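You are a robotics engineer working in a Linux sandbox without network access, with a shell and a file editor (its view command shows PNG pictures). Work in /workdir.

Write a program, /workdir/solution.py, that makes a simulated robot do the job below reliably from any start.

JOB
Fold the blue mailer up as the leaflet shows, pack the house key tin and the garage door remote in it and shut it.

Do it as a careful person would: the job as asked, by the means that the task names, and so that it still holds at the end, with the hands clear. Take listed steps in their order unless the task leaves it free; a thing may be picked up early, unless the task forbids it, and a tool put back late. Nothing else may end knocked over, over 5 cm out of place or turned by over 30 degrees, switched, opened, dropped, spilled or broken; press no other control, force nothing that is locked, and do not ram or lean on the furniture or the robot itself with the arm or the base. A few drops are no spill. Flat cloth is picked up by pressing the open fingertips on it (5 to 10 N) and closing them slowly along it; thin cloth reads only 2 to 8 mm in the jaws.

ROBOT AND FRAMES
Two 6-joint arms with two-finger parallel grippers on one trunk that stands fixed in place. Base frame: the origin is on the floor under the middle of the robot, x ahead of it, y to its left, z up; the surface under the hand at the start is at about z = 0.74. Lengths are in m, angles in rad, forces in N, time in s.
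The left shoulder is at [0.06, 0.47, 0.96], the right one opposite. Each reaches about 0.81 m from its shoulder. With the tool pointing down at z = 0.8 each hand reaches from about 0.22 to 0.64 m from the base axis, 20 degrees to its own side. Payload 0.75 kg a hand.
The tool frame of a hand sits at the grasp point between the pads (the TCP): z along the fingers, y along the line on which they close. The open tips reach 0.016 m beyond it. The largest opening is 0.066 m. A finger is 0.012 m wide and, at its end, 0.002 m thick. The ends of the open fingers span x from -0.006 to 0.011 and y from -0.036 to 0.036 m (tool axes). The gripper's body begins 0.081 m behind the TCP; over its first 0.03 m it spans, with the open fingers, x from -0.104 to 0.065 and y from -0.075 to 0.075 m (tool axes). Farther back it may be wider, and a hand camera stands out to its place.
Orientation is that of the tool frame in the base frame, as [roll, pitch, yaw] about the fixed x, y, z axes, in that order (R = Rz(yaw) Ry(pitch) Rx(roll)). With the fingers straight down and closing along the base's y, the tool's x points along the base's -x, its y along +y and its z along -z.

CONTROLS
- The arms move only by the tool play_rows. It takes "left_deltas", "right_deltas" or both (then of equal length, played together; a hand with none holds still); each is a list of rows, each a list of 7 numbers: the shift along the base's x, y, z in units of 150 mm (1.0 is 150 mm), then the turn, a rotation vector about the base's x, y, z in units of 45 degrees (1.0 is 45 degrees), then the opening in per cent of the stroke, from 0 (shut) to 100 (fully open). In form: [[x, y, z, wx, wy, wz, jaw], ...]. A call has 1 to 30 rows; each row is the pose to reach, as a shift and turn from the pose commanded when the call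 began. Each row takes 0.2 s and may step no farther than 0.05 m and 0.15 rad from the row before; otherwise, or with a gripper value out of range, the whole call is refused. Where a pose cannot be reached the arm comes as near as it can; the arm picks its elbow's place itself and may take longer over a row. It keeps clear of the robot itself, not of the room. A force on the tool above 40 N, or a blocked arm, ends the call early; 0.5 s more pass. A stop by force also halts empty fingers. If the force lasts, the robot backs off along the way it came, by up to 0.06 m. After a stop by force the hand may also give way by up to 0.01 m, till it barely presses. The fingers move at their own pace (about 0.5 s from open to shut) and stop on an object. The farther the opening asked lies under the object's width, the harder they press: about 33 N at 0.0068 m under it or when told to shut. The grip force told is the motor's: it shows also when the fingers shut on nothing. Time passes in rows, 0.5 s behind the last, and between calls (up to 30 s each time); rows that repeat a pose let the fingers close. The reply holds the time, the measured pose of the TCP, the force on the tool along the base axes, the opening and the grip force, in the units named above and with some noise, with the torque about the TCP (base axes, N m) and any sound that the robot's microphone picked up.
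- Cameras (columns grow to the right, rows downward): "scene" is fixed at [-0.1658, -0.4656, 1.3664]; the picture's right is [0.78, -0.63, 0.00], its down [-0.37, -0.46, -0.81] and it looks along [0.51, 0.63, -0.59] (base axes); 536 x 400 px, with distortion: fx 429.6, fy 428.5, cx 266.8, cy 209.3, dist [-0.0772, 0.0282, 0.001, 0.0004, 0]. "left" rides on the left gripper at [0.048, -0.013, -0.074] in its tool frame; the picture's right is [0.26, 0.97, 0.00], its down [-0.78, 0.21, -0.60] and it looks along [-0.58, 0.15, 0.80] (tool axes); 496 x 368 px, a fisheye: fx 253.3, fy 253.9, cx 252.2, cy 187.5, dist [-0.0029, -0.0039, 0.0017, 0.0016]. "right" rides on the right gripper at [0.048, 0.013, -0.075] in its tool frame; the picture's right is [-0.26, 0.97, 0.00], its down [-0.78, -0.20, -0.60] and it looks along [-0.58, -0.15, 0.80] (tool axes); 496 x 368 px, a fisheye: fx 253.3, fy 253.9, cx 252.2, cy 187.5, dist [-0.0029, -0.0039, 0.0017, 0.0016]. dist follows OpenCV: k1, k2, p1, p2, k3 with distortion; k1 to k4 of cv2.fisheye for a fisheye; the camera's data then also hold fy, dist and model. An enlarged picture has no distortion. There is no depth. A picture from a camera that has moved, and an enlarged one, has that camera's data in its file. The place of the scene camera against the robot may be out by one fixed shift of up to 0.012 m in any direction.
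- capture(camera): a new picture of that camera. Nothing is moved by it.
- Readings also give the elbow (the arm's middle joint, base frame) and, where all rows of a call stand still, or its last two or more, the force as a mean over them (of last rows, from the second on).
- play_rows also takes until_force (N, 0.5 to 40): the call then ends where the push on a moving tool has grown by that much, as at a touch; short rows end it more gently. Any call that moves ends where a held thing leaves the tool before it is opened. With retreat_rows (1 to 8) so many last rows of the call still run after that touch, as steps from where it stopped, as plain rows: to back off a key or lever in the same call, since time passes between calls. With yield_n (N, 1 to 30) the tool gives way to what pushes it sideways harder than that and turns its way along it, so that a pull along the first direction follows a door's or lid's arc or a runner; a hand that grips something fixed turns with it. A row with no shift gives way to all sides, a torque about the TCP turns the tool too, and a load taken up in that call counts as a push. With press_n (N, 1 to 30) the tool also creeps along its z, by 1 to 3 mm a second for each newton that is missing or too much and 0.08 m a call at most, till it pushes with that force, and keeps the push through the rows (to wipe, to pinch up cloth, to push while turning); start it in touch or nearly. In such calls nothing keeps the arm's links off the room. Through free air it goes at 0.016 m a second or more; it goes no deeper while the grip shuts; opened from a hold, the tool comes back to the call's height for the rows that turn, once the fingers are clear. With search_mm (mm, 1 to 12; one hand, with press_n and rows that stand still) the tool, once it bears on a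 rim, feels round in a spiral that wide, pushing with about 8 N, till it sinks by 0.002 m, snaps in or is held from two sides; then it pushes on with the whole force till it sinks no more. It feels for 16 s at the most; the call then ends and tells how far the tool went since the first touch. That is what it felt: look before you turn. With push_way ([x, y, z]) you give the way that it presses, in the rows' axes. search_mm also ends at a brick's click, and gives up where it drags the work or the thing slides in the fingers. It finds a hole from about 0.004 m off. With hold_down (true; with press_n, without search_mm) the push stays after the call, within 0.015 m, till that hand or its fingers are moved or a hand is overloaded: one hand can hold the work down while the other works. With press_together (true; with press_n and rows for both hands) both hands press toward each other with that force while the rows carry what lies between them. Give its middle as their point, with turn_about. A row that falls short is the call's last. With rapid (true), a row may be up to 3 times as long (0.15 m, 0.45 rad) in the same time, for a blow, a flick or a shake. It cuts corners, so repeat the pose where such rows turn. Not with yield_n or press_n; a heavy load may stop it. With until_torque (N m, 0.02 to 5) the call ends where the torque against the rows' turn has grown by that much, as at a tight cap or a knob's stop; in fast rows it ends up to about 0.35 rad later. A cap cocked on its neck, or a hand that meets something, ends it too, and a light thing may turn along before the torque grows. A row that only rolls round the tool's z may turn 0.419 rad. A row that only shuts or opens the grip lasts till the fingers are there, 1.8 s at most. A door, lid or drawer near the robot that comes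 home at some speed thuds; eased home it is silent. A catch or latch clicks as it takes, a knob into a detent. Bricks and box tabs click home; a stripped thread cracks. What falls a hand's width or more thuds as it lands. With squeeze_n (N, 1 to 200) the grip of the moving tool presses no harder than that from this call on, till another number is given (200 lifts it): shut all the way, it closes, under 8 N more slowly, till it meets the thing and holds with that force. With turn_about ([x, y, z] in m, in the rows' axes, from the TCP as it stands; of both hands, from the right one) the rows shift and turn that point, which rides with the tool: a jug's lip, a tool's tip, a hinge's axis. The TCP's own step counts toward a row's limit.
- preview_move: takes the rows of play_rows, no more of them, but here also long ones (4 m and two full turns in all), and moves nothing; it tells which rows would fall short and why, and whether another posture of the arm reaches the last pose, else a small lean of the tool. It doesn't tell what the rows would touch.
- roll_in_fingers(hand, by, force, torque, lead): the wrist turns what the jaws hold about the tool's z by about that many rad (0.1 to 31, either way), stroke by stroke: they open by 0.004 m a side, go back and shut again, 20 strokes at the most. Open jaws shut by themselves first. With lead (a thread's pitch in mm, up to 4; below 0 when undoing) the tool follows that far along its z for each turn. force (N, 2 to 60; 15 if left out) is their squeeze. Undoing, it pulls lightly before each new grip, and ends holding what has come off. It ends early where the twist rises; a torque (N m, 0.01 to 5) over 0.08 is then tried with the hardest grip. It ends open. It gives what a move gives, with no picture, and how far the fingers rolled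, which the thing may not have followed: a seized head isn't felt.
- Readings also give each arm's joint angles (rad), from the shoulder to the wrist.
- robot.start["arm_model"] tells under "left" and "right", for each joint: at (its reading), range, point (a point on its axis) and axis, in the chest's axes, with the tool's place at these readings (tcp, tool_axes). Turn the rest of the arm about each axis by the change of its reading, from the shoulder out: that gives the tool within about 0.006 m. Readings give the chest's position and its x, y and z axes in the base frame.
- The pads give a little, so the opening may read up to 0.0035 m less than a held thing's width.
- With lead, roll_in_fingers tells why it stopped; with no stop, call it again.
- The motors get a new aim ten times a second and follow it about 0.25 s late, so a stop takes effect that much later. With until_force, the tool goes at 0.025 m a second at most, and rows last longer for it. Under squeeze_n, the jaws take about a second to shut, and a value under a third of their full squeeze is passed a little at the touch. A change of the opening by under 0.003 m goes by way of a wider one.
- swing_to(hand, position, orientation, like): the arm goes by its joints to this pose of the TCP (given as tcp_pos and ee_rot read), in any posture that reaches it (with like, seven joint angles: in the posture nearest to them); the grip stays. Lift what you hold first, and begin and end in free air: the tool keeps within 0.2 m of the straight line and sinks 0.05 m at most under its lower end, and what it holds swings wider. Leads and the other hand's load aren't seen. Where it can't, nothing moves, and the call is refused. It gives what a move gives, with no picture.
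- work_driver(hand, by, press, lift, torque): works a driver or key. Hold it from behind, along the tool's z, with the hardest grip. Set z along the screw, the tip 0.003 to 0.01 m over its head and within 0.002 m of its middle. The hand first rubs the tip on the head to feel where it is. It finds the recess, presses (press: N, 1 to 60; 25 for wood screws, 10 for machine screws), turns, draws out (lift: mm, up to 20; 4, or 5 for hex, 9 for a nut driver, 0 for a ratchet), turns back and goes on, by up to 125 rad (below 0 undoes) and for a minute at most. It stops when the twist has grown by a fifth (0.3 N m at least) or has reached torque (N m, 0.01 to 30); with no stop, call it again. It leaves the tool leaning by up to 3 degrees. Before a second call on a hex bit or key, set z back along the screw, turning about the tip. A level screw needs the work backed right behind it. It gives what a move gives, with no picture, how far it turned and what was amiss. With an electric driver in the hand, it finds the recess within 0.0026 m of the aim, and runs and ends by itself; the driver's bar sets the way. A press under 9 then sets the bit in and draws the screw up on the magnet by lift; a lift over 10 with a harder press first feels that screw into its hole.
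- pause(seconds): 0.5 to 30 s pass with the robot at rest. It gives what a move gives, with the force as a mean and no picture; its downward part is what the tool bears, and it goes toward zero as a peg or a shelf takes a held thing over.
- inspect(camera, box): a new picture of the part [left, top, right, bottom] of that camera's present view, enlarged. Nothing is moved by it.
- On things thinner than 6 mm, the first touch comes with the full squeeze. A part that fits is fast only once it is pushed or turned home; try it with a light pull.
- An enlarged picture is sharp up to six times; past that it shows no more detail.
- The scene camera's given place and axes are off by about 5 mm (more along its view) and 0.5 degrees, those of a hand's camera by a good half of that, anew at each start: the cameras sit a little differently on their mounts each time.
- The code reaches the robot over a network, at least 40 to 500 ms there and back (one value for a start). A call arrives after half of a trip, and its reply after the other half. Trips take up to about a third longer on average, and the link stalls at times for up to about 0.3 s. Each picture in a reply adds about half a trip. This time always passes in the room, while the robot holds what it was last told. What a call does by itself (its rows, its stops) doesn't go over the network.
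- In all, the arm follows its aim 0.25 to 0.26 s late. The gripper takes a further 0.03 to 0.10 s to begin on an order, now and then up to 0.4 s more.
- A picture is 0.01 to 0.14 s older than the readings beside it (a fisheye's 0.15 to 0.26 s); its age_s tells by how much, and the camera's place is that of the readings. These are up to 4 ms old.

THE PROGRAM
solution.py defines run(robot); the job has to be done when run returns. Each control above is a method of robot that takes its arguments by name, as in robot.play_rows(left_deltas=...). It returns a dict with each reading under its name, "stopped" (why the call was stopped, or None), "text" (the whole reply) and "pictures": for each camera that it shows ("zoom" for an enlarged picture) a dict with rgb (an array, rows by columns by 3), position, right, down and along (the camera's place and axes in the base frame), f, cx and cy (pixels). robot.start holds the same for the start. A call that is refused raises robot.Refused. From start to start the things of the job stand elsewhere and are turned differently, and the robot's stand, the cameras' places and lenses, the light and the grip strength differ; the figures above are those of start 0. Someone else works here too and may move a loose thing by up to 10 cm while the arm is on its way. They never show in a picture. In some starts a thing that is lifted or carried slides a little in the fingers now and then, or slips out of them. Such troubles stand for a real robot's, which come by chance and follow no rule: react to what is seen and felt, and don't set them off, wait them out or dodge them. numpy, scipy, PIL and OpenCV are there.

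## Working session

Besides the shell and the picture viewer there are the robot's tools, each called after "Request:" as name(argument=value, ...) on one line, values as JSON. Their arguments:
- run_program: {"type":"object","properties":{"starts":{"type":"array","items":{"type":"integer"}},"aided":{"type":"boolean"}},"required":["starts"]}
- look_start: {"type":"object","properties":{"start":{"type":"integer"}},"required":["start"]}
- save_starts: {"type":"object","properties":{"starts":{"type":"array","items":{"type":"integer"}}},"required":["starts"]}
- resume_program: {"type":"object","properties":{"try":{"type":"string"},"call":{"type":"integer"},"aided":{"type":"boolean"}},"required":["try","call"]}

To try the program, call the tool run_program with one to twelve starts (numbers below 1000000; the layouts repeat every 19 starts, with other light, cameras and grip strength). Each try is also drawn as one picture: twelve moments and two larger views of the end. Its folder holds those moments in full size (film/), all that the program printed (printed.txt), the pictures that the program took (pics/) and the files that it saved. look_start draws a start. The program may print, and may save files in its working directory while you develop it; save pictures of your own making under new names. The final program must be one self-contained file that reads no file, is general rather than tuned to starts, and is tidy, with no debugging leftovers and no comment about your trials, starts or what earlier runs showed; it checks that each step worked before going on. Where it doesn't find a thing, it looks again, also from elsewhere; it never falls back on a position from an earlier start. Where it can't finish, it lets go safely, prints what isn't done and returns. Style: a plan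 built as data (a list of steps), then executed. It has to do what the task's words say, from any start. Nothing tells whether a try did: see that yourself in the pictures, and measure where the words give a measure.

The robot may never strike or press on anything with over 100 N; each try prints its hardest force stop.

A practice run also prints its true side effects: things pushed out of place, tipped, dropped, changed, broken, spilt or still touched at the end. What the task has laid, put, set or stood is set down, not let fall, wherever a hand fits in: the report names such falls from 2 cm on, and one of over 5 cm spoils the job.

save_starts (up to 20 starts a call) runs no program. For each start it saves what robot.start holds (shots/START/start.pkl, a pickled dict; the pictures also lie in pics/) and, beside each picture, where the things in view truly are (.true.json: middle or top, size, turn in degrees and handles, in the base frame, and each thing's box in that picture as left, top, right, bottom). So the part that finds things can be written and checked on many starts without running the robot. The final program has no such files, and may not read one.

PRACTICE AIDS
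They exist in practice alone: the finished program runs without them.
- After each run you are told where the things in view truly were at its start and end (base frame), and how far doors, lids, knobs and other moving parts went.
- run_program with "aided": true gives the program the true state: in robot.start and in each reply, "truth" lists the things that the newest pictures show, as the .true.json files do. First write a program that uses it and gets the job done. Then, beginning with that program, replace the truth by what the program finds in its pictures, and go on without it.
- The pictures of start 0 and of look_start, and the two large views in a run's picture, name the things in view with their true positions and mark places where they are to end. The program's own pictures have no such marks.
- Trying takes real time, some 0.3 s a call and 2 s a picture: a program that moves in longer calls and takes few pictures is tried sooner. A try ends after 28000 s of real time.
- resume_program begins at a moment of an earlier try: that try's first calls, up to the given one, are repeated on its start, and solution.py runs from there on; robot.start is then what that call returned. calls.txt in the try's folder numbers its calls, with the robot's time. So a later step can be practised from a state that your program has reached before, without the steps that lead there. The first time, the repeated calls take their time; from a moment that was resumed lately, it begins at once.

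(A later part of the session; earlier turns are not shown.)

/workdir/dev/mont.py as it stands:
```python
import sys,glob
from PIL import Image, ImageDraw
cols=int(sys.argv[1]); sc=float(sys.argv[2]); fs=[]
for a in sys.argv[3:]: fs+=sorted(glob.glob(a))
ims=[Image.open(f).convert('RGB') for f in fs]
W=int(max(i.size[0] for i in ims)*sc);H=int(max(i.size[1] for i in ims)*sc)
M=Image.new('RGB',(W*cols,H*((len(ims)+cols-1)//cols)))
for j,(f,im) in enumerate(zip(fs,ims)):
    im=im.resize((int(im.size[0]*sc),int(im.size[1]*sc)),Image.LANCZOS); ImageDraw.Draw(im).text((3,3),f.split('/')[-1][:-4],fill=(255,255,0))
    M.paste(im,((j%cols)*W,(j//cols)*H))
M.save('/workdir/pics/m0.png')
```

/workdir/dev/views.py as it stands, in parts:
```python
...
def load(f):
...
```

View /workdir/runs/074_start76/film.png

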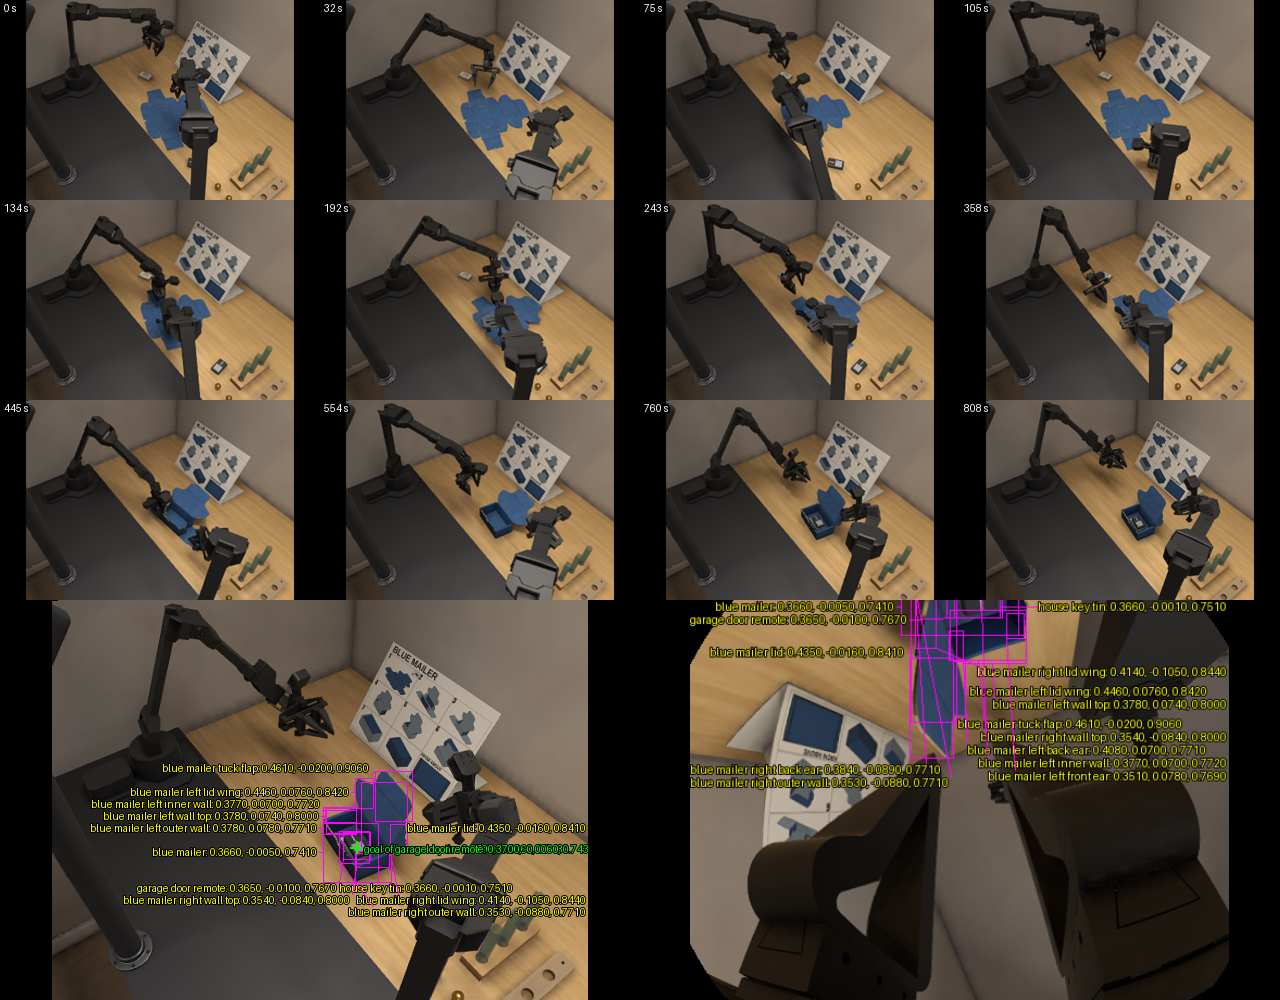

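```bash
cd /workdir && P=runs/074_start76/pics; python3 dev/mont.py 3 0.8 $P/408_right.png $P/418_right.png $P/440_right.png $P/444_right.png $P/482_right.png $P/496_right.png; sed -n 355,400p runs/074_start76/calls.txt | tr '\n' ';'; ls $P | grep png | tail -40 | tr '\n' ' '
```

```text
355 635.5 s capture;356 635.8 s capture;357 637.4 s play_rows;358 638.5 s pause;359 638.6 s capture;360 638.7 s capture;361 640.3 s play_rows;362 641.4 s pause;363 641.5 s capture;364 641.6 s capture;365 645.0 s play_rows;366 646.0 s play_rows;367 647.5 s play_rows;368 648.7 s play_rows;369 650.1 s play_rows;370 653.8 s play_rows;371 654.8 s play_rows;372 655.8 s pause;373 655.9 s capture;374 657.7 s play_rows;375 658.7 s play_rows;376 660.0 s play_rows;377 661.6 s play_rows;378 667.1 s play_rows;379 669.5 s play_rows;380 670.9 s play_rows;381 672.0 s play_rows;382 675.9 s play_rows;383 677.1 s play_rows;384 681.6 s play_rows;385 683.4 s play_rows;386 684.8 s play_rows;387 686.0 s play_rows;388 687.4 s play_rows;389 688.8 s play_rows;390 690.0 s play_rows;391 691.4 s play_rows;392 693.5 s play_rows;393 694.6 s pause;394 694.7 s capture;395 700.6 s play_rows;396 701.7 s pause;397 701.8 s capture;398 701.9 s capture;399 703.3 s play_rows;400 704.4 s pause;365_right.png 366_left.png 369_left.png 370_right.png 371_right.png 372_left.png 375_right.png 377_right.png 379_right.png 386_right.png 388_left.png 389_right.png 398_left.png 399_right.png 400_right.png 403_left.png 404_right.png 407_left.png 408_right.png 418_right.png 440_right.png 443_left.png 444_right.png 447_left.png 448_right.png 451_left.png 452_right.png 462_left.png 463_right.png 468_left.png 469_right.png 472_left.png 473_right.png 482_right.png 496_right.png 499_left.png 500_right.png 503_left.png 504_right.png 513_right.png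 
```

View /workdir/pics/m0.png

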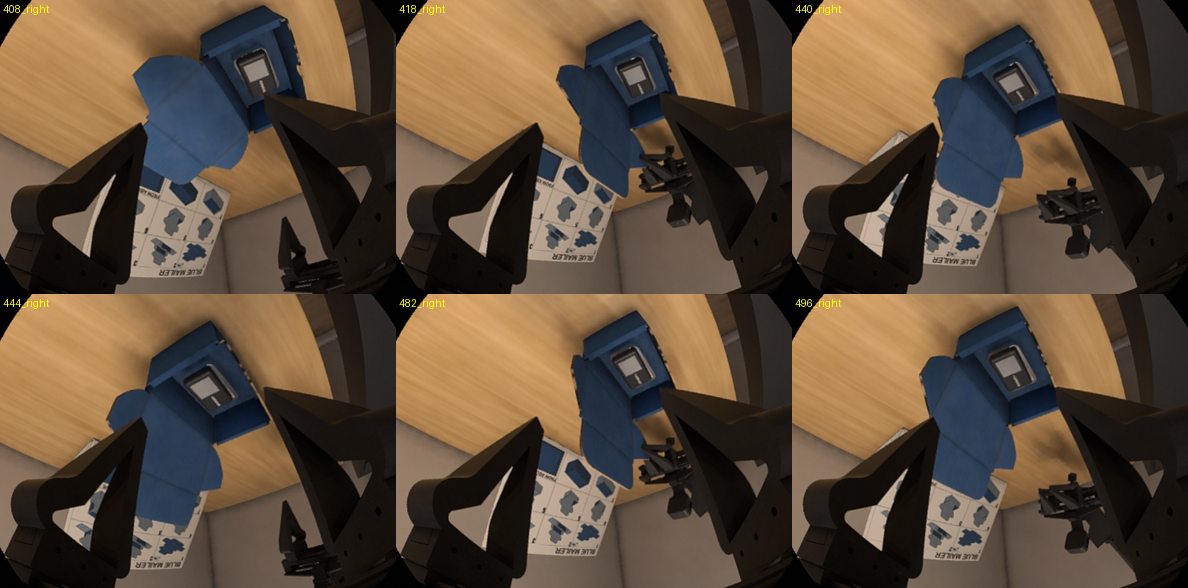

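```bash
cd /workdir && cat dev/lg.py; python3 - <<'E'
import json,glob
for d in sorted(glob.glob('runs/07[23]_start*')):
    try: L=[json.loads(l) for l in open(d+'/log.txt')]
    except: continue
    rows=[r for r in L if r['by']=='clamp_wing']
    if not rows: continue
    out=[]
    for r in rows[2:4]:
        h=r['right']; out.append('at%s lag%s F%s g%.0f Llag%s'%([round(x) for x in h['at']],[round(x) for x in h['lag']],[round(x) for x in h['F']],h['gap'],[round(x) for x in r['left']['lag']]))
    print(d[-2:],' | '.join(out).replace(', ',','))
E
```

```text
"""lg.py RUN a b [hand]: the per-call log"""
import sys,json,glob
run,a,b=sys.argv[1],int(sys.argv[2]),int(sys.argv[3]); hs=sys.argv[4:] or ['left','right']
f=lambda x:' '.join('%.0f'%v for v in x)
for l in open(glob.glob('/workdir/runs/%s/log.txt'%run)[0]):
    d=json.loads(l)
    if a<=d['n']<=b: print(d['n'],d['by'],*['| %s %s lag %s F %s g%.1f'%(h[0],f(d[h]['at']),f(d[h]['lag']),f(d[h]['F']),d[h]['gap']) for h in hs])
43 at[60,-47,113] lag[0,-2,-4] F[-3,-5,0] g22 Llag[1,-2,2] | at[57,-46,114] lag[-5,0,-8] F[-1,3,-4] g6 Llag[0,-3,2]
44 at[75,-60,113] lag[18,-15,-4] F[-1,-22,5] g24 Llag[12,13,2] | at[61,-48,118] lag[2,-1,-5] F[0,-2,-2] g0 Llag[2,0,2]
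46 at[61,-47,113] lag[1,-2,-4] F[-3,-5,1] g22 Llag[-1,-2,0] | at[58,-47,114] lag[-5,0,-8] F[0,2,0] g5 Llag[-2,-3,0]
48 at[57,-45,113] lag[0,-1,-5] F[-1,-4,1] g23 Llag[4,-1,4] | at[56,-45,113] lag[-4,2,-9] F[-2,3,-4] g6 Llag[3,-2,4]
49 at[59,-45,113] lag[0,-1,-4] F[-2,-4,1] g25 Llag[0,0,2] | at[58,-47,114] lag[-4,0,-8] F[0,3,-5] g5 Llag[-1,-1,2]
50 at[60,-46,114] lag[0,-2,-3] F[-2,-4,1] g24 Llag[2,-1,0] | at[59,-46,116] lag[-4,1,-6] F[-1,2,-6] g5 Llag[2,-2,1]
51 at[59,-46,114] lag[1,-2,-4] F[-2,-5,1] g22 Llag[-1,0,0] | at[58,-46,114] lag[-4,1,-8] F[-1,2,-4] g6 Llag[-1,-1,0]
52 at[60,-47,114] lag[3,-3,-4] F[-4,-6,2] g22 Llag[1,-1,0] | at[58,-47,114] lag[-3,0,-8] F[1,3,-5] g6 Llag[1,-2,0]
53 at[56,-47,115] lag[0,-3,-3] F[-2,-5,2] g24 Llag[2,-3,4] | at[55,-48,115] lag[-4,-1,-7] F[-1,1,-5] g6 Llag[1,-5,4]
54 at[54,-46,115] lag[0,-2,-3] F[-3,-4,1] g22 Llag[0,-2,2] | at[53,-47,116] lag[-4,0,-6] F[-2,0,-5] g5 Llag[-1,-4,2]
55 at[57,-46,113] lag[1,-2,-5] F[-3,-6,2] g27 Llag[0,-1,1] | at[57,-47,114] lag[-2,0,-8] F[-1,0,-3] g6 Llag[-1,-2,1]
56 at[59,-46,114] lag[0,-2,-3] F[-4,-5,1] g24 Llag[1,-1,1] | at[59,-47,115] lag[-4,0,-6] F[-3,0,-5] g5 Llag[0,-2,1]
57 at[58,-46,114] lag[-1,-1,-4] F[-5,-6,2] g24 Llag[0,0,1] | at[57,-46,114] lag[-4,1,-8] F[-2,2,-3] g6 Llag[0,-1,1]
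58 at[58,-47,113] lag[0,-3,-4] F[-4,-5,1] g24 Llag[2,0,2] | at[57,-48,114] lag[-4,-1,-9] F[-3,1,-4] g5 Llag[2,-1,2]
59 at[59,-46,114] lag[1,-1,-3] F[-4,-4,2] g24 Llag[1,0,2] | at[58,-47,116] lag[-3,0,-6] F[-2,1,-5] g6 Llag[0,-1,2]
60 at[58,-46,113] lag[0,-2,-5] F[-1,-5,1] g24 Llag[1,0,1] | at[57,-48,113] lag[-5,-1,-9] F[-2,1,-5] g5 Llag[0,-1,1]
61 at[58,-47,113] lag[0,-3,-5] F[-4,-4,1] g24 Llag[2,-1,2] | at[57,-48,113] lag[-4,-1,-9] F[-2,2,-6] g5 Llag[2,-2,2]
62 at[57,-46,113] lag[2,-2,-4] F[-3,-5,2] g24 Llag[0,0,0] | at[55,-47,114] lag[-3,0,-8] F[-2,1,-4] g6 Llag[-1,-2,0]
63 at[79,-58,113] lag[18,-13,-4] F[-1,-23,6] g24 Llag[11,16,2] | at[68,-51,113] lag[4,-4,-9] F[-2,-7,-3] g3 Llag[9,12,2]
64 at[56,-46,113] lag[-2,-1,-5] F[-3,-4,0] g24 Llag[-1,1,0] | at[54,-46,113] lag[-7,1,-9] F[-2,2,-4] g6 Llag[-2,-1,1]
65 at[58,-47,117] lag[1,-3,-1] F[-4,-6,1] g24 Llag[0,-2,1] | at[57,-48,118] lag[-4,-1,-5] F[-2,0,-6] g5 Llag[0,-2,2]
66 at[58,-48,116] lag[0,-3,-2] F[-4,-4,0] g24 Llag[0,-4,0] | at[58,-48,117] lag[-4,-1,-5] F[-3,1,-5] g6 Llag[0,-4,0]
67 at[61,-44,113] lag[0,0,-4] F[-4,-5,1] g24 Llag[2,-1,2] | at[60,-47,114] lag[-3,0,-8] F[-2,2,-5] g6 Llag[1,-3,2]
68 at[70,-58,114] lag[14,-14,-4] F[-1,-22,6] g25 Llag[13,15,3] | at[66,-58,114] lag[6,-11,-9] F[-1,-12,-4] g0 Llag[14,16,3]
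```

```bash
cd /workdir && grep -n "def wing_sweep" -A 9 src_073/d_job.py; for s in 072_start44 073_start63 073_start68 073_start62 073_start67; do echo "--- $s"; awk '/== 13/,/== 14/' runs/$s/dev.txt | head -9 | cut -c1-200; done; python3 - <<'E'
import json,glob
for d in sorted(glob.glob('runs/07[23]_start*')):
    try: L=[json.loads(l) for l in open(d+'/log.txt')]
    except: continue
    a=[r for r in L if r['by']=='see_lid' or r['by']=='raise_lid']
    t=[r for r in L if r['by']=='turn_wing']
    c=[r for r in L if r['by']=='clamp_wing']
    if not c: continue
    pre=[r for r in L if r['n']<t[0]['n']][-1]
    print(d[-2:],'L before',pre['left']['at'],'after',c[1]['left']['at'],'R',c[1]['right']['at'],c[1]['right']['lag'])
E
```

```text
533:    def wing_sweep(self, hand, angle):
534-        """One finger is behind the lid, the other sweeps the wing round."""
535-        radius, a = np.interp(angle, (90, 130), (36, 32)), np.radians(angle)
536-        height = radius * np.sin(a)
537-        gap = 48 if angle < 100 else height + 8
538-        p = vec(163, SIDE[hand] * (72 + radius * np.cos(a)), CARD / 2 + height - gap / 2)
539-        return *folded("lid", (p, WING_AXES[hand]), self.state), gap
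540-
541-    def turn_wing(self, hand):
542-        """Pinches the wing's end and turns it far enough for a finger to get behind it."""
--- 072_start44
== 13 fold_wings #370 t708
#374 v52 settle m0.02 373 10 -8 lid=-57
#378 v53 raise_lid m0.01 374 10 -8 lid=-58
#387 v54 raise_lid m0.01 377 9 -8 lid=3
!! Trouble('the right wing is not clamped on the lid') [('fold_wings', 1324), ('clamp_wing', 1313), ('require', 768)]
#400 TRUE fail13 LBE=89 LW=15 lid=-0 RW=70
== 13 fold_wings #407 t770
#410 v55 find_lid m0.01 373 43 -2 lid=-13 LW=8 RW=102(61) flap=2
#414 v56 settle m0.02 380(372) 42 -1 lid=-20 RW=101(61)
--- 073_start63
== 13 fold_wings #355 t807
#359 v51 settle m0.01 373 11 -9 lid=-54
#363 v52 raise_lid m0.02 375 11 -9 lid=-57
#372 v53 raise_lid m0.01 374 16 -11 lid=2
!! Trouble('the right wing is not clamped on the lid') [('fold_wings', 1338), ('clamp_wing', 1621), ('clamp_wing', 1315)]
#385 TRUE fail13 LBE=89 LW=27 lid=8 RW=172
== 13 fold_wings #392 t880
#395 v54 find_lid m0.00 383 32 -15 lid=-11 LW=11 RW=102 flap=2
#399 v55 settle m0.00 382 32 -15 lid=-9
--- 073_start68
== 13 fold_wings #392 t847
#396 v53 settle m0.01 375(371) 9 -9 lid=-58
#400 v54 raise_lid m0.03 373 10 -9 lid=-57
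#409 v55 raise_lid m0.01 374 12 -11 lid=2
!! Trouble('the right wing is not clamped on the lid') [('fold_wings', 1338), ('clamp_wing', 1621), ('clamp_wing', 1315)]
#422 TRUE fail13 LBE=89 LW=27 lid=6 RW=93
== 13 fold_wings #429 t919
#432 v56 find_lid m0.00 374 44 -5 lid=-13 LW=13 RW=103(62) flap=4
#436 v57 settle m0.01 375 45 -5 lid=-14 RW=102(62)
--- 073_start62
== 13 fold_wings #370 t655
#374 v50 settle m0.01 374 9 -9 lid=-57
#378 v51 raise_lid m0.03 373 9 -9 lid=-56
#387 v52 raise_lid m0.01 372 10 -10 lid=1
#422 v53 fold_wings m0.01 374 8 -9 back=83 RW=95(104) lid=2
#423 TRUE end13 front=83 LBE=89 LW=172 RW=104
== 14 tuck #424 t750
--- 073_start67
== 13 fold_wings #393 t709
#397 v57 settle m0.01 376 9 -10 lid=-59
#401 v58 raise_lid m0.02 375 9 -10 lid=-58
#410 v59 raise_lid m0.01 377 12 -12 lid=1
#445 v60 fold_wings m0.01 379 8 -12 back=81 RW=95(104) lid=0
#446 TRUE end13 front=85 LBE=89 LW=172 RW=104
== 14 tuck #447 t808
43 L before [55.7, 97.2, 115.1] after [49.3, 93.5, 114.0] R [60.9, -110.8, 107.6] [-1.5, -1.2, -9.3]
44 L before [55.1, 97.8, 116.1] after [50.1, 98.1, 115.7] R [59.1, -110.4, 117.5] [-0.6, -0.7, 0.3]
46 L before [53.7, 96.3, 112.9] after [50.8, 95.9, 111.9] R [63.2, -108.8, 117.7] [0.1, 0.8, 0.9]
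48 L before [57.6, 98.0, 117.0] after [48.9, 96.6, 116.7] R [57.5, -110.0, 114.2] [-2.7, -0.4, -3.0]
49 L before [55.1, 98.4, 116.0] after [51.4, 97.8, 114.3] R [60.8, -109.9, 114.1] [-1.6, -0.3, -2.8]
50 L before [57.2, 97.1, 115.0] after [52.5, 95.2, 112.8] R [62.1, -108.5, 117.2] [-1.1, 1.2, 0.4]
51 L before [53.6, 98.9, 114.4] after [51.2, 96.8, 112.4] R [59.1, -109.1, 115.1] [-2.4, 0.5, -1.9]
52 L before [55.1, 97.7, 113.8] after [50.7, 96.0, 112.4] R [59.0, -107.9, 117.5] [-1.7, 1.8, 0.3]
53 L before [55.3, 95.2, 117.5] after [50.8, 94.2, 116.1] R [57.6, -109.0, 112.2] [-1.4, 0.7, -5.1]
54 L before [52.1, 95.0, 116.5] after [50.5, 95.1, 114.7] R [54.5, -109.2, 113.7] [-2.6, 0.5, -3.8]
55 L before [51.7, 97.9, 114.6] after [50.0, 97.2, 113.1] R [57.8, -110.0, 113.4] [-1.6, -0.4, -3.9]
56 L before [55.3, 97.3, 116.3] after [51.6, 96.7, 113.5] R [60.2, -108.9, 111.4] [-2.8, 0.7, -5.5]
57 L before [52.8, 98.2, 115.1] after [49.1, 96.6, 113.7] R [58.6, -112.9, 115.3] [-2.5, -0.4, -1.8]
58 L before [55.6, 98.3, 115.0] after [50.8, 96.5, 113.9] R [57.2, -110.6, 113.9] [-3.0, 1.8, -3.3]
59 L before [54.4, 98.7, 114.7] after [51.0, 97.8, 114.1] R [56.4, -112.7, 106.5] [-4.1, -0.2, -10.7]
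60 L before [55.1, 98.3, 115.3] after [51.9, 96.8, 113.5] R [60.6, -112.2, 109.4] [-0.4, 0.3, -7.6]
61 L before [55.6, 97.8, 115.4] after [51.5, 94.6, 114.0] R [58.8, -110.6, 117.0] [-1.0, 1.9, -0.2]
62 L before [52.9, 97.2, 114.9] after [49.7, 96.9, 112.7] R [55.8, -112.8, 112.2] [-2.2, -0.3, -5.2]
63 L before [57.2, 98.7, 115.6] after [53.2, 95.8, 114.9] R [58.7, -112.9, 113.7] [-4.7, -0.5, -3.0]
64 L before [51.9, 99.4, 115.3] after [49.6, 96.9, 112.9] R [60.6, -112.8, 116.3] [0.3, -0.3, -0.9]
65 L before [52.4, 96.3, 114.6] after [50.8, 97.3, 113.6] R [57.5, -111.5, 116.0] [-2.3, 0.9, -1.3]
66 L before [54.1, 95.4, 113.3] after [52.3, 92.5, 112.0] R [59.9, -109.9, 116.9] [-1.2, 2.6, -0.2]
67 L before [57.3, 98.4, 114.9] after [50.7, 95.5, 114.0] R [58.6, -113.5, 107.3] [-4.1, -1.0, -9.5]
68 L before [55.3, 97.4, 116.8] after [50.8, 96.7, 116.5] R [58.0, -112.5, 113.7] [-0.9, -0.0, -3.6]
```

```bash
cd /workdir && python3 dev/mont.py 3 0.8 runs/072_start44/z400_fail13.png runs/073_start68/z422_fail13.png runs/073_start63/z385_fail13.png; python3 dev/lg.py 073_start68 410 428;  python3 dev/lg.py 072_start44 388 406
```

```text
410 turn_wing | l 51 97 117 lag 3 -1 4 F 0 -0 5 g1.9 | r 64 -130 173 lag -2 -1 3 F -3 -3 -0 g30.1
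411 turn_wing | l 51 97 117 lag 3 -1 4 F 1 1 6 g1.9 | r 61 -117 146 lag -2 1 -1 F -2 -3 1 g30.1
412 turn_wing | l 51 97 117 lag 3 -1 4 F 0 0 5 g1.9 | r 58 -102 114 lag -2 0 -2 F -2 -3 -0 g30.1
413 pinch | l 51 97 117 lag 2 -1 4 F -1 1 6 g1.9 | r 58 -101 114 lag -2 1 -2 F -1 -4 1 g1.8
414 turn_wing | l 50 96 116 lag 2 -2 4 F -1 1 5 g2.0 | r 35 -59 118 lag 1 -2 -1 F -2 -8 2 g1.8
415 turn_wing | l 50 97 116 lag 2 -1 4 F -0 0 6 g1.9 | r 35 -87 119 lag 1 -0 -0 F 4 5 -1 g1.8
416 turn_wing | l 50 97 116 lag 2 -1 4 F 0 1 4 g1.9 | r 35 -88 119 lag 0 -0 -0 F 2 4 -2 g29.8
417 turn_wing | l 50 97 116 lag 2 -1 4 F 0 1 6 g1.9 | r 18 -100 154 lag -3 -2 -6 F 2 4 -2 g29.8
418 clamp_wing | l 50 97 116 lag 2 -1 4 F 0 0 5 g1.9 | r 64 -148 145 lag 3 3 8 F 4 3 -1 g47.8
419 clamp_wing | l 51 97 116 lag 2 -1 4 F 1 -1 5 g1.9 | r 58 -112 114 lag -1 -0 -4 F -3 -3 1 g47.8
420 clamp_wing | l 61 113 116 lag 13 15 3 F -1 15 3 g1.9 | r 70 -58 114 lag 14 -14 -4 F -1 -22 6 g24.7
421 clamp_wing | l 62 114 115 lag 14 16 3 F 0 12 6 g1.9 | r 66 -58 114 lag 6 -11 -9 F -1 -12 -4 g0.3
423 withdraw | l 51 98 115 lag 2 -0 3 F 0 -1 0 g22.0 | r 60 -51 118 lag 1 -4 -5 F 1 -1 -2 g0.3
424 withdraw | l 32 151 120 lag 3 -3 2 F 3 -0 -4 g21.9 | r 60 -51 119 lag 0 -4 -4 F 1 -0 -2 g0.3
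425 withdraw | l 34 152 170 lag 2 1 0 F 3 -1 -3 g21.9 | r 60 -50 119 lag 1 -3 -3 F 1 -0 -2 g0.3
426 withdraw | l 33 152 170 lag -0 0 0 F 3 0 -3 g21.9 | r 60 -50 120 lag 1 -3 -2 F 2 -0 -1 g19.8
427 withdraw | l 33 152 170 lag -0 0 0 F 2 -1 -3 g21.9 | r 64 -97 157 lag -0 -1 -2 F 3 4 -3 g19.8
428 withdraw | l 33 152 170 lag -1 -0 0 F 2 0 -4 g21.9 | r 68 -96 206 lag 4 1 -0 F 0 -0 -3 g19.8
388 turn_wing | l 51 98 116 lag 2 -1 4 F -0 1 7 g1.8 | r 62 -131 173 lag -3 -2 3 F -4 -3 -0 g29.9
389 turn_wing | l 51 98 116 lag 2 -1 4 F -0 0 6 g1.8 | r 62 -118 146 lag -1 0 -1 F -4 -3 -0 g29.9
390 turn_wing | l 51 98 116 lag 2 -1 4 F 1 1 6 g1.8 | r 58 -102 116 lag -2 -0 -1 F -3 -3 1 g29.9
391 pinch | l 51 98 116 lag 2 -1 4 F -1 4 6 g1.8 | r 60 -102 115 lag -0 0 -1 F -4 -6 1 g2.4
392 turn_wing | l 50 98 116 lag 1 -1 3 F -0 0 6 g1.8 | r 34 -59 119 lag -0 -2 1 F -2 -9 2 g2.1
393 turn_wing | l 50 98 116 lag 1 -2 4 F 0 -0 7 g1.8 | r 36 -88 120 lag 2 -1 1 F 4 4 0 g2.2
394 turn_wing | l 50 98 116 lag 1 -1 4 F 1 0 6 g1.9 | r 36 -88 119 lag 2 -1 1 F 2 4 -1 g30.0
395 turn_wing | l 50 98 116 lag 1 -1 4 F -0 1 6 g1.9 | r 20 -97 158 lag -1 -0 -2 F 3 5 -2 g30.0
396 clamp_wing | l 50 98 116 lag 2 -1 4 F 0 0 6 g1.9 | r 61 -147 138 lag -0 0 2 F 1 1 2 g44.1
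397 clamp_wing | l 50 98 116 lag 2 -1 4 F 1 -0 6 g1.9 | r 59 -110 118 lag -1 -1 0 F -3 -3 2 g44.1
398 clamp_wing | l 60 112 114 lag 12 13 2 F -1 15 3 g2.1 | r 75 -60 113 lag 18 -15 -4 F -1 -22 5 g24.4
399 clamp_wing | l 50 99 114 lag 2 0 2 F -3 2 6 g2.7 | r 61 -48 118 lag 2 -1 -5 F -0 -2 -2 g0.3
401 withdraw | l 50 99 112 lag 2 0 -0 F 1 -1 0 g23.0 | r 61 -48 119 lag 2 -1 -4 F -1 -0 -2 g0.3
402 withdraw | l 33 155 116 lag 3 -0 2 F 3 -0 -4 g23.0 | r 61 -48 119 lag 2 -1 -3 F 0 -0 -1 g0.3
403 withdraw | l 34 156 165 lag 2 0 -1 F 4 -1 -3 g23.0 | r 62 -48 120 lag 2 -1 -3 F -1 -1 -0 g0.3
404 withdraw | l 34 156 165 lag -0 0 -0 F 3 -0 -3 g23.0 | r 62 -48 120 lag 2 -0 -2 F -0 0 -2 g19.8
405 withdraw | l 34 156 165 lag -0 0 0 F 3 -1 -4 g23.0 | r 67 -93 155 lag 1 0 -4 F 4 3 -2 g20.0
406 withdraw | l 34 156 166 lag -0 0 0 F 2 -1 -4 g23.0 | r 68 -93 205 lag 2 -0 1 F -0 0 -2 g20.0
```

View /workdir/pics/m0.png

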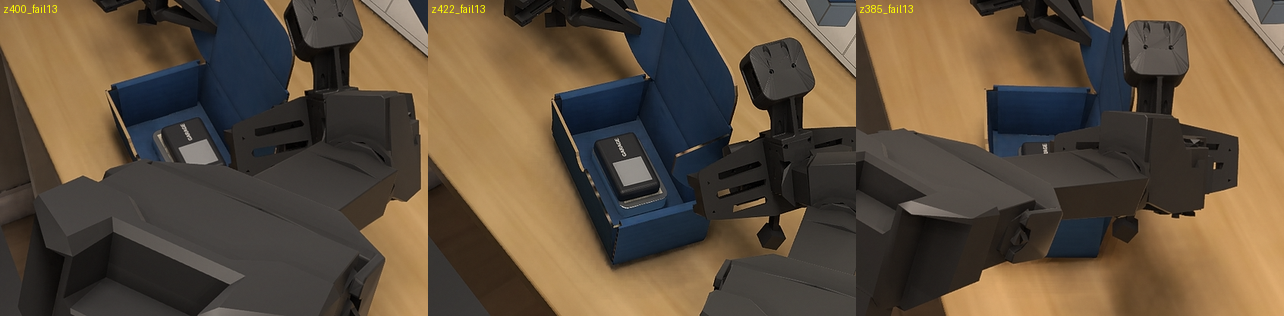

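```bash
cd /workdir && ls runs | cut -c1-3 | sort | uniq -c | tail -12 | tr '\n' ' '; echo; for d in runs/070_start*; do echo "--- $d"; awk '/== 13/,0' $d/dev.txt | head -12 | cut -c1-150; done 2>/dev/null | head -90
```

```text
      1 063       6 064       4 065       6 066       8 067       8 068      10 069      10 070       8 071      12 072      12 073      12 074 
--- runs/070_start19
--- runs/070_start20
--- runs/070_start21
--- runs/070_start23
--- runs/070_start24
--- runs/070_start26
--- runs/070_start28
--- runs/070_start32
--- runs/070_start33
--- runs/070_start35
```

```bash
cd /workdir && cat dev/tc.py; for d in runs/07[23]_start*; do python3 - $d <<'E'
import sys,glob,pickle
d=sys.argv[1]
fs=sorted(glob.glob(d+'/v*_*.pkl'))
out=[]
seen=set()
for f in fs:
    tag=f.split('/')[-1][5:-4]
    if tag in('fold_side',) or f==fs[-1]:
        T=pickle.load(open(f,'rb'))['truth']
        out.append('%s/%s %s/%s'%tuple('%.0f'%T[k] if k in T else '-' for k in('right top','right inner','left top','left inner')))
print(d[-2:],' | '.join(out))
E
done
```

```text
"""tc.py RUN key.. : true angles at each saved view"""
import sys,glob,pickle
for r in sorted(glob.glob('/workdir/runs/'+sys.argv[1])):
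    out=[]
    for f in sorted(glob.glob(r+'/v*.pkl')):
        T=pickle.load(open(f,'rb'))['truth']
        if any(abs(T.get(k,0))>5 for k in sys.argv[2:]): out.append(f.split('/')[-1][2:4]+f.split('_')[-1][:4]+':'+'/'.join('%.1f'%T.get(k,0) for k in sys.argv[2:]))
    print(r.split('/')[-1],*out)
43 91/88 1/1 | 90/89 91/88 | 90/90 91/88
44 87/92 1/1 | 87/92 88/92 | 86/93 92/-
46 89/90 1/1 | 89/91 89/90 | 88/91 89/90
48 94/85 1/1 | 94/86 95/85 | 92/88 92/88
49 88/91 1/1 | 88/91 89/91 | 88/92 89/91
50 94/86 1/1 | 93/86 94/85 | 89/90 89/-
51 90/89 1/1 | 90/89 90/89 | 89/90 90/90
52 94/85 1/1 | 94/85 94/85 | 90/90 90/-
53 94/85 1/1 | 94/86 94/85 | 92/87 92/87
54 90/89 1/1 | 90/89 91/89 | 90/90 90/-
55 94/85 1/1 | 94/86 94/85 | 92/87 92/-
56 89/90 1/1 | 89/91 90/90 | 88/91 89/90
57 93/86 1/1 | 93/87 94/86 | 92/88 92/88
58 94/85 1/1 | 94/85 94/85 | 91/88 91/88
59 91/88 1/1 | 91/89 92/88 | 90/89 90/89
60 93/86 1/1 | 92/87 93/86 | 89/91 89/90
61 92/88 1/1 | 91/88 92/87 | 90/89 92/88
62 94/85 1/1 | 94/86 94/85 | 92/88 92/87
63 86/94 1/1 | 85/94 86/93 | 84/96 90/90
64 94/85 1/1 | 94/86 94/85 | 92/87 92/87
65 94/86 1/1 | 94/85 94/85 | 92/88 92/88
66 89/90 1/1 | 89/90 90/90 | 88/91 89/90
67 85/94 1/1 | 85/94 88/92 | 84/95 88/91
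68 92/87 1/1 | 91/88 92/87 | 91/89 93/86
```

```bash
cd /workdir && for d in runs/069_start* runs/068_start*; do if grep -q "== 14" $d/dev.txt; then echo "--- $d"; awk '/== 13/,0' $d/dev.txt | grep -v "settle\|raise_lid" | head -11 | cut -c1-130; fi; done 2>/dev/null | head -100; grep -n "def clamp_wing" -A 22 src_069/d_job.py | head -40
```

```text
--- runs/069_start10
== 13 fold_wings #369 t675
#420 v48 fold_wings m0.02 366 9 -10 back=87 RW=96 lid=-10
#421 TRUE end13 LBE=89 LW=165 lid=-15 RW=99
== 14 tuck #422 t772
#424 TRUE tuck back=90 lid=29
#426 v49 tuck m0.17 360 8 -8 lid=44(30)
#430 TRUE tuck LW=162 lid=39
#432 TRUE tuck flap=12 LW=172 lid=58
#434 TRUE tuck flap=21
#436 TRUE tuck flap=37
#438 TRUE tuck flap=46
--- runs/069_start12
== 13 fold_wings #362 t681
#413 v45 fold_wings m0.02 366 14 -11 back=88 RW=96 lid=-12
#414 TRUE end13 LW=164 lid=-14 RW=97
== 14 tuck #415 t780
#417 TRUE tuck LW=171 lid=22
#419 v46 tuck m0.19 351 12 -5 lid=44(23) LW=161(170)
#423 TRUE tuck LW=168 lid=26
#425 TRUE tuck LW=164 lid=32
#435 TRUE tuck flap=-7 LW=169 lid=42
#439 TRUE tuck flap=-0 lid=48
#442 v47 tuck m0.09 346 7 12 lid=64(48) flap=104(-0)
--- runs/069_start15
== 13 fold_wings #368 t721
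#419 v48 fold_wings m0.03 374(371) 11 -14(-11) back=88 lid=-13 RW=100
#420 TRUE end13 LBE=89 LW=164 lid=-15 RW=95
== 14 tuck #421 t823
#423 TRUE tuck LW=170 lid=25
#425 v49 tuck m0.19 362 11 -10 lid=43(25)
#429 TRUE tuck LW=166 lid=30
#431 TRUE tuck LW=159 lid=43
#441 TRUE tuck back=91 flap=-19 LW=164 lid=53
   stop #442 stopped in row 3 (left hand): the held thing left the tool; the commanded pose is now the measured one
#443 TRUE tuck flap=-6 LW=158
--- runs/069_start17
== 13 fold_wings #338 t615
#389 v42 fold_wings m0.01 367 8 -8 back=86 RW=96 lid=-10
#390 TRUE end13 LBE=89 LW=160 lid=-14 RW=99
== 14 tuck #391 t711
#393 TRUE tuck LW=167 lid=24
#395 v43 tuck m0.16 352 5 -2 lid=46(26)
#397 TRUE tuck LW=165
#399 TRUE tuck LW=162 lid=36
#401 TRUE tuck LW=156 lid=48
#409 TRUE tuck flap=-4
#411 TRUE tuck back=91 flap=-21 lid=51
--- runs/069_start18
== 13 fold_wings #353 t742
#404 v45 fold_wings m0.00 368 12 -14 back=87 RW=95 lid=-12
#405 TRUE end13 LBE=89 LW=164 lid=-14 RW=98
== 14 tuck #406 t853
#408 TRUE tuck lid=31
#410 v46 tuck m0.14 359 12 -11 lid=43(31)
#414 TRUE tuck LW=159 lid=40
#416 TRUE tuck flap=6 LW=172 lid=58
#418 TRUE tuck flap=9
#420 TRUE tuck flap=23 lid=64
#422 TRUE tuck back=91 flap=39
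--- runs/069_start3
== 13 fold_wings #395 t693
#446 v49 fold_wings m0.02 367 15 -12 back=88 RW=93 lid=-12
#447 TRUE end13 LBE=89 LW=164 lid=-15 RW=95
== 14 tuck #448 t790
#450 TRUE tuck back=89 LW=167 lid=27
#452 v50 tuck m0.19 356 14 -8 lid=44(28)
#456 TRUE tuck LW=161 lid=39
#458 TRUE tuck flap=8 LW=171 lid=62
#460 TRUE tuck LW=154 lid=66
#462 TRUE tuck flap=13 LW=150
#464 TRUE tuck flap=21
--- runs/069_start6
== 13 fold_wings #385 t670
#436 v52 fold_wings m0.03 379 11 -17(-14) back=83 RW=100 lid=-5(-13)
#437 TRUE end13 back=87 LBE=89 LW=165 lid=-13 RW=99
== 14 tuck #438 t766
#440 TRUE tuck lid=31
#442 v53 tuck m0.22 375 8 -14 lid=48(31)
#444 v54 tuck m0.22 375 8 -14 lid=48(31)
#446 v55 tuck m0.22 375 8 -15 lid=48(31)
!! Trouble('the mailer does not look as it should') [('tuck', 1311), ('look', 1449), ('look', 808)]
#447 TRUE fail14 
== 14 tuck #451 t779
--- runs/069_start8
== 13 fold_wings #380 t688
#431 v49 fold_wings m0.01 367 14 -11 back=84 RW=92 lid=-7
#432 TRUE end13 LBE=89 LW=165 lid=-10 RW=96
== 14 tuck #433 t782
#435 TRUE tuck back=88 LW=168 lid=30
#437 v50 tuck m0.15 357 13 -7 lid=48(30) LW=159(167)
#441 TRUE tuck LW=163 lid=40
#443 TRUE tuck flap=10 LW=172 lid=61
#445 TRUE tuck flap=14
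#447 TRUE tuck flap=35 lid=64
#449 TRUE tuck flap=41
--- runs/068_start1
== 13 fold_wings #337 t599
#386 v46 fold_wings m0.01 380 10 -10 back=67 lid=14 RW=97(104)
#387 TRUE end13 back=68 LW=172 lid=12 RW=104
531:    def clamp_wing(self, hand):
532-        """Folds the wing so far that it will spring back to just over a right angle; this also holds the lid."""
533-        s, name = SIDE[hand], hand + " wing"
534-        p, R, _ = self.wing_sweep(hand, self.state[name] - 15, 44)
535-        if hand == "left" and not self.arms[hand].flipped:
536-            self.swing({hand: [(*FLIP_POSE, 44)]})
537-            self.flip(hand, FLIP_POSE[0], R)
538-        self.swing({hand: [(p + vec(0, 30 * s, 0) - R[:, 2] * 30, R, 44)]})
539-        self.move(hand, (p + vec(0, 15 * s, 0),), free=True)
540-        self.move(hand, *[self.wing_sweep(hand, angle, 44 if angle < 100 else None)
541-                          for angle in np.linspace(self.state[name] - 15, 150, 8)], step=6)
542-        p, R, _ = self.lid_grip(hand, self.slope())
543-        self.move(hand, (p + on_panel("lid", 166, 0, self.state) - on_panel("lid", 160, 0, self.state), R, WING_GAP),
544-                  step=4, wait=3)
545-        self.move(hand, (p,), step=4)
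546-        self.state[name] = 160
547-
548-    def fold_wings(self):
549-        self.raise_lid()
550-        self.turn_wing("right")
551-        self.clamp_wing("right")
552-        self.jaws("left", 30)
553-        self.move("left", backed(self.pose("left"), 45), free=True)
```

```bash
cd /workdir && sed -n 1,215p src/c_look.py; cat dev/views.py
```

```text
# ---------------------------------------------------------------- pictures

class View:
    """A picture of a hand's camera with the joint readings at which it was taken."""

    def __init__(self, arm, picture):
        p, R = camera_pose(picture)
        R = R @ arm.seat[1].T
        self.arm, self.q, self.lens = arm, arm.inverse(p - R @ arm.seat[0], R, arm.q), picture
        self.rgb = cv2.GaussianBlur(picture["rgb"].astype("f4"), (0, 0), 0.7)
        red, blue = self.rgb[..., 0], self.rgb[..., 2]
        self.tint = blue - red - 0.1 * (blue + red)
        self.blue = self.tint > 6
        wood = (red - blue > 12 + 0.12 * (red + blue)) & (red > 0.38 * np.percentile(red, 95))
        self.clear = wood | (self.rgb.min(2) > 105) & (self.tint < 0)
        self.votes = cv2.resize(self.blue * np.float32(1) - self.clear, None, fx=0.5, fy=0.5,
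                                interpolation=cv2.INTER_AREA)

    def camera(self):
        arm = self.arm
        p, R = arm.forward(self.q + arm.bias)
        return p + R @ (arm.seat[0] + arm.mount[:3]), R @ rodrigues(arm.mount[3:]) @ arm.seat[1]

    def project(self, points):
        p, R = self.camera()
        d, lens = (points - p) @ R, self.lens
        r = np.maximum(np.hypot(d[..., 0], d[..., 1]), 1e-6)
        angle = np.minimum(np.arctan2(r, d[..., 2]), 1.7)
        scale = angle * np.polyval([*lens["dist"][::-1], 1], np.minimum(angle, 1.3) ** 2) / r
        return d[..., :2] * scale[..., None] * (lens["f"], lens["fy"]) + (lens["cx"], lens["cy"])

    def sample(self, image, pixels, outside=0):
        return map_coordinates(image.astype("f4"), [pixels[..., 1], pixels[..., 0]], order=1, cval=outside)

    def flatten(self, image, xs, ys, origin, axes=np.eye(3)):
        """The image as it lies on the xy plane of the given axes; rows go with x."""
        pixels = self.project(origin + xs[:, None, None] * axes[:, 0] + ys[:, None] * axes[:, 1]).astype("f4")
        return cv2.remap(image.astype("f4"), pixels[..., 0], pixels[..., 1], cv2.INTER_LINEAR)


def rim_samples(step=5.0):
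    """Points round each panel on the flat blank: panel, place, outward direction, and whether it is mid-edge."""
    rows = []
    for index, (_, _, _, outline) in enumerate(PANELS.values()):
        corners = np.array(outline, float)
        turn = np.sign(cv2.contourArea(corners.astype("f4"), True))
        for a, b in zip(corners, np.roll(corners, -1, 0)):
            length = np.linalg.norm(b - a)
            n, out = int(np.ceil(length / step)), turn * vec(b[1] - a[1], a[0] - b[0]) / length
            rows += [(index, *(a + (b - a) * k / n), 0, *out, 0, k > 0) for k in range(n)]
    rows = np.array(rows)
    return rows[:, 0].astype(int), rows[:, 1:4], rows[:, 4:7], rows[:, 7] > 0


RIM_PANEL, RIM, RIM_OUT, RIM_MID = rim_samples()
RIM_STARTS = np.flatnonzero(np.diff(RIM_PANEL)) + 1


def rim_points(state):
    """The rim points of both faces in the world, with outward directions. state: x, y, yaw, tilts and folds."""
    poses = panel_poses(state)
    base = rz(state["yaw"]) @ tilt_of(state)
    R = np.array([base @ poses[name][0] for name in PANELS])[RIM_PANEL]
    t = np.array([base @ poses[name][1] for name in PANELS])[RIM_PANEL] + (state["x"], state["y"], state.get("z", 0))
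    under = np.einsum("nij,nj->ni", R, RIM) + t
    return np.array([under, under + R[:, :, 2] * CARD]), np.einsum("nij,nj->ni", R, RIM_OUT)


def silhouette(view, pixels, scale):
    mask = np.zeros([int(n * scale) for n in view.blue.shape], "u1")
    for face in pixels:
        for outline in np.split(((face + 0.5) * scale * 16 - 8).round().astype("i4"), RIM_STARTS):
            cv2.fillPoly(mask, [outline], 1, shift=4)
    return mask


def find_edges(view, state, reach):
    """For rim points that should stand against the background: which, the edge found near them and its normal."""
    points, out = rim_points(state)
    pixels = view.project(points)
    along = view.project(points + np.cross(out, points[1] - points[0]) / CARD) - pixels
    normal = along[..., ::-1] * (1, -1) / np.maximum(np.linalg.norm(along, axis=-1, keepdims=True), 1e-6)
    mask = silhouette(view, pixels, 2)
    covered = lambda by: view.sample(mask, (pixels + normal * by) * 2 + 0.5, 1) > 0.3
    flip = covered(1.2) | covered(3)
    free = (~flip | ~(covered(-1.2) | covered(-3))) & RIM_MID
    normal[flip] *= -1
    apart = ((pixels - pixels[::-1]) * normal).sum(-1)
    which = np.nonzero(free & (apart >= 0))
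    pixels, normal = pixels[which], normal[which]
    steps = np.arange(-reach - 3, reach + 3.1, 0.5)
    line = pixels[:, None] + steps[:, None] * normal[:, None]
    tint = view.sample(view.tint, line)
    inside, outside = view.sample(view.blue, line)[:, :-12], view.sample(view.clear, line)[:, 12:]
    drop = tint[:, 4:-8] - tint[:, 8:-4]
    score = np.where((inside > 0.9) & (outside > 0.9), drop * np.exp(-(steps[6:-6] / reach) ** 2), 0)
    best = np.arange(len(score)), score.argmax(1)
    above_middle = (tint[:, 6:-6] - (tint[:, :-12] + tint[:, 12:]) / 2)[best]
    offset = steps[6:-6][best[1]] + np.clip(above_middle / np.maximum(drop[best] / 2, 1), -1, 1)
    found = score[best] > 0
    return tuple(w[found] for w in which), (pixels + offset[:, None] * normal)[found], normal[found]


def edge_errors(views, state, edges):
    points = rim_points(state)[0]
    return [((view.project(points[which]) - target) * normal).sum(1)
            for view, (which, target, normal) in zip(views, edges)]


def fit_edges(views, values, spread, apply, reaches):
    """Moves `values` (known to within `spread`) till the outline of apply(values) lies on the edges in the views."""
    x = np.zeros(len(values))
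    for reach in reaches:
        edges = [find_edges(view, apply(values + x * spread), reach) for view in views]
        errors = lambda x: np.concatenate(edge_errors(views, apply(values + x * spread), edges))
        r, noise = errors(x), max(0.7, reach / 5)
        J = np.array([errors(x + step) - r for step in np.eye(len(x)) * 0.01]).T * 100
        change = np.zeros(len(x))
        for _ in range(4):
            weight = 0.15 / (noise ** 2 + (r + J @ change) ** 2)
            firmness = J.T @ (J * weight[:, None]) + np.eye(len(x))
            change = -np.linalg.solve(firmness, J.T @ (weight * r) + x)
        x += change
    state = apply(values + x * spread)
    return state, edge_errors(views, state, edges)


def find_blank(views):
    """The rough place of the flat blank, by trying its shape at every turn on a plan view."""
    xs, ys, half = np.arange(0, 800, 5), np.arange(-450, 650, 5), 52
    votes = sum(view.flatten(view.blue * 1.0 - view.clear, xs, ys, UP * CARD) for view in views)
    best = (-np.inf,)
    for yaw in range(-180, 180, 4):
        shape = np.zeros((2 * half + 1, 2 * half + 1), "f4")
        for outline in np.split(rim_points(dict(x=0, y=0, yaw=yaw))[0][0], RIM_STARTS):
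            cv2.fillPoly(shape, [(outline[:, 1::-1] / 5 + half).round().astype("i4")], 1)
        match = cv2.matchTemplate(cv2.copyMakeBorder(votes, *[half] * 4, cv2.BORDER_CONSTANT), shape, cv2.TM_CCORR)
        i, j = np.unravel_index(match.argmax(), match.shape)
        best = max(best, (match[i, j] / shape.sum(), xs[i], ys[j], yaw))
    return dict(x=best[1], y=best[2], yaw=best[3])


def calibrate(arms, views):
    """Fits the encoders' errors, the cameras' seats and the place of the flat blank to the views."""
    def apply(values):
        for k, arm in enumerate(arms):
            arm.bias, arm.mount = values[3 + 12 * k:9 + 12 * k], values[9 + 12 * k:15 + 12 * k]
        return dict(zip(("x", "y", "yaw"), values))

    values = np.zeros(3 + 12 * len(arms))
    apply(values)
    values[:3] = list(find_blank(views).values())
    per_arm = np.r_[np.radians([1.5, 1.5, 1.5, 2.5, 2.5, 2.5]), [4] * 3, [0.006] * 3]
    spread = np.r_[25, 25, 8, np.tile(per_arm, len(arms))]
    return fit_edges(views, values, spread, apply, (45, 40, 30, 22, 15, 10, 6, 4, 3, 3))


def descend(cost, size, steps):
    """A pattern search from zero, one value at a time."""
    x = np.zeros(size)
    best = cost(x)
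    for step in steps:
        for _ in range(8):
            before = best
            for move in np.r_[np.eye(size), -np.eye(size)] * step:
                if (tried := cost(x + move)) < best:
                    x, best = x + move, tried
            if best == before:
                break
    return x, best


def joined(patches, region):
    """The patches that reach into the region."""
    labels = cv2.connectedComponents(patches.astype("u1"))[1]
    return np.isin(labels, np.unique(labels[patches & region]))


def misfit(views, state):
    """The share of the mailer's area in the views that the model gets wrong."""
    wrong = right = 0
    for view in views:
        mask = silhouette(view, view.project(rim_points(state)[0]), 1) > 0
        clear = cv2.morphologyEx(view.clear.astype("u1"), cv2.MORPH_OPEN, np.ones((5, 5), "u1")) > 0
        wrong += (mask & joined(clear, ~mask)).sum() + (~mask & joined(view.blue, mask)).sum()
        right += (mask & view.blue).sum()
    return (wrong + 1) / (wrong + right + 1)


def fit_mailer(views, expected, spreads):
    """The mailer's state in the views. spreads: how far each value may be off the expected one."""
    loose = [key for key in spreads if spreads[key] >= 5]
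    moved = lambda x: {**expected, **{k: expected.get(k, 0) + spreads[k] * v for k, v in zip(loose, x)}}

    def cost(x):
        points = rim_points(moved(x))[0]
        return 12 * np.log1p(x ** 2).sum() - sum(view.votes[silhouette(view, view.project(points), 0.5) > 0].sum()
                                                 for view in views)

    rough = moved(descend(cost, len(loose), (1.5, 0.7, 0.3, 0.12))[0])
    return fit_edges(views, vec(*[rough.get(key, 0) for key in spreads]), vec(*spreads.values()),
                     lambda values: {**expected, **dict(zip(spreads, values))}, (14, 9, 5, 3))[0]


def ear_angle(view, state, name):
    """The angle at which an upright ear stands out darkest against what lies round its free edges."""
    _, point, az, _ = PANELS[name]
    whole = RIM_PANEL == list(PANELS).index(name)
    free = whole & ((RIM - vec(*point, 0)) @ heading(az) > 10)
    shade = np.log(view.rgb.max(2) + 10)
    grown = lambda mask, by: (cv2.dilate if by > 0 else cv2.erode)(mask, np.ones((3, 3), "u1"), iterations=abs(by))

    def covered(points):
import pickle,glob,sys,numpy as np,cv2
exec(''.join(open('/workdir/src/%s.py'%n).read() for n in ('a_geom','b_arm','c_look')))
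np.set_printoptions(precision=1,suppress=True,linewidth=200)
def load(f):
    d=pickle.load(open(f,'rb')); st=pickle.load(open(sorted(glob.glob(f.rsplit('/',1)[0]+'/s[0-9]*.pkl'))[0],'rb'))[1]
    arms={h:Arm(h,st) for h in HANDS}
    for h,a in arms.items(): a.bias,a.mount=d['cal'][h]
    V=[]
    for h,q,lens in d['views']:
        arms[h].q=q; V.append(View(arms[h],lens))
    return d,V
```

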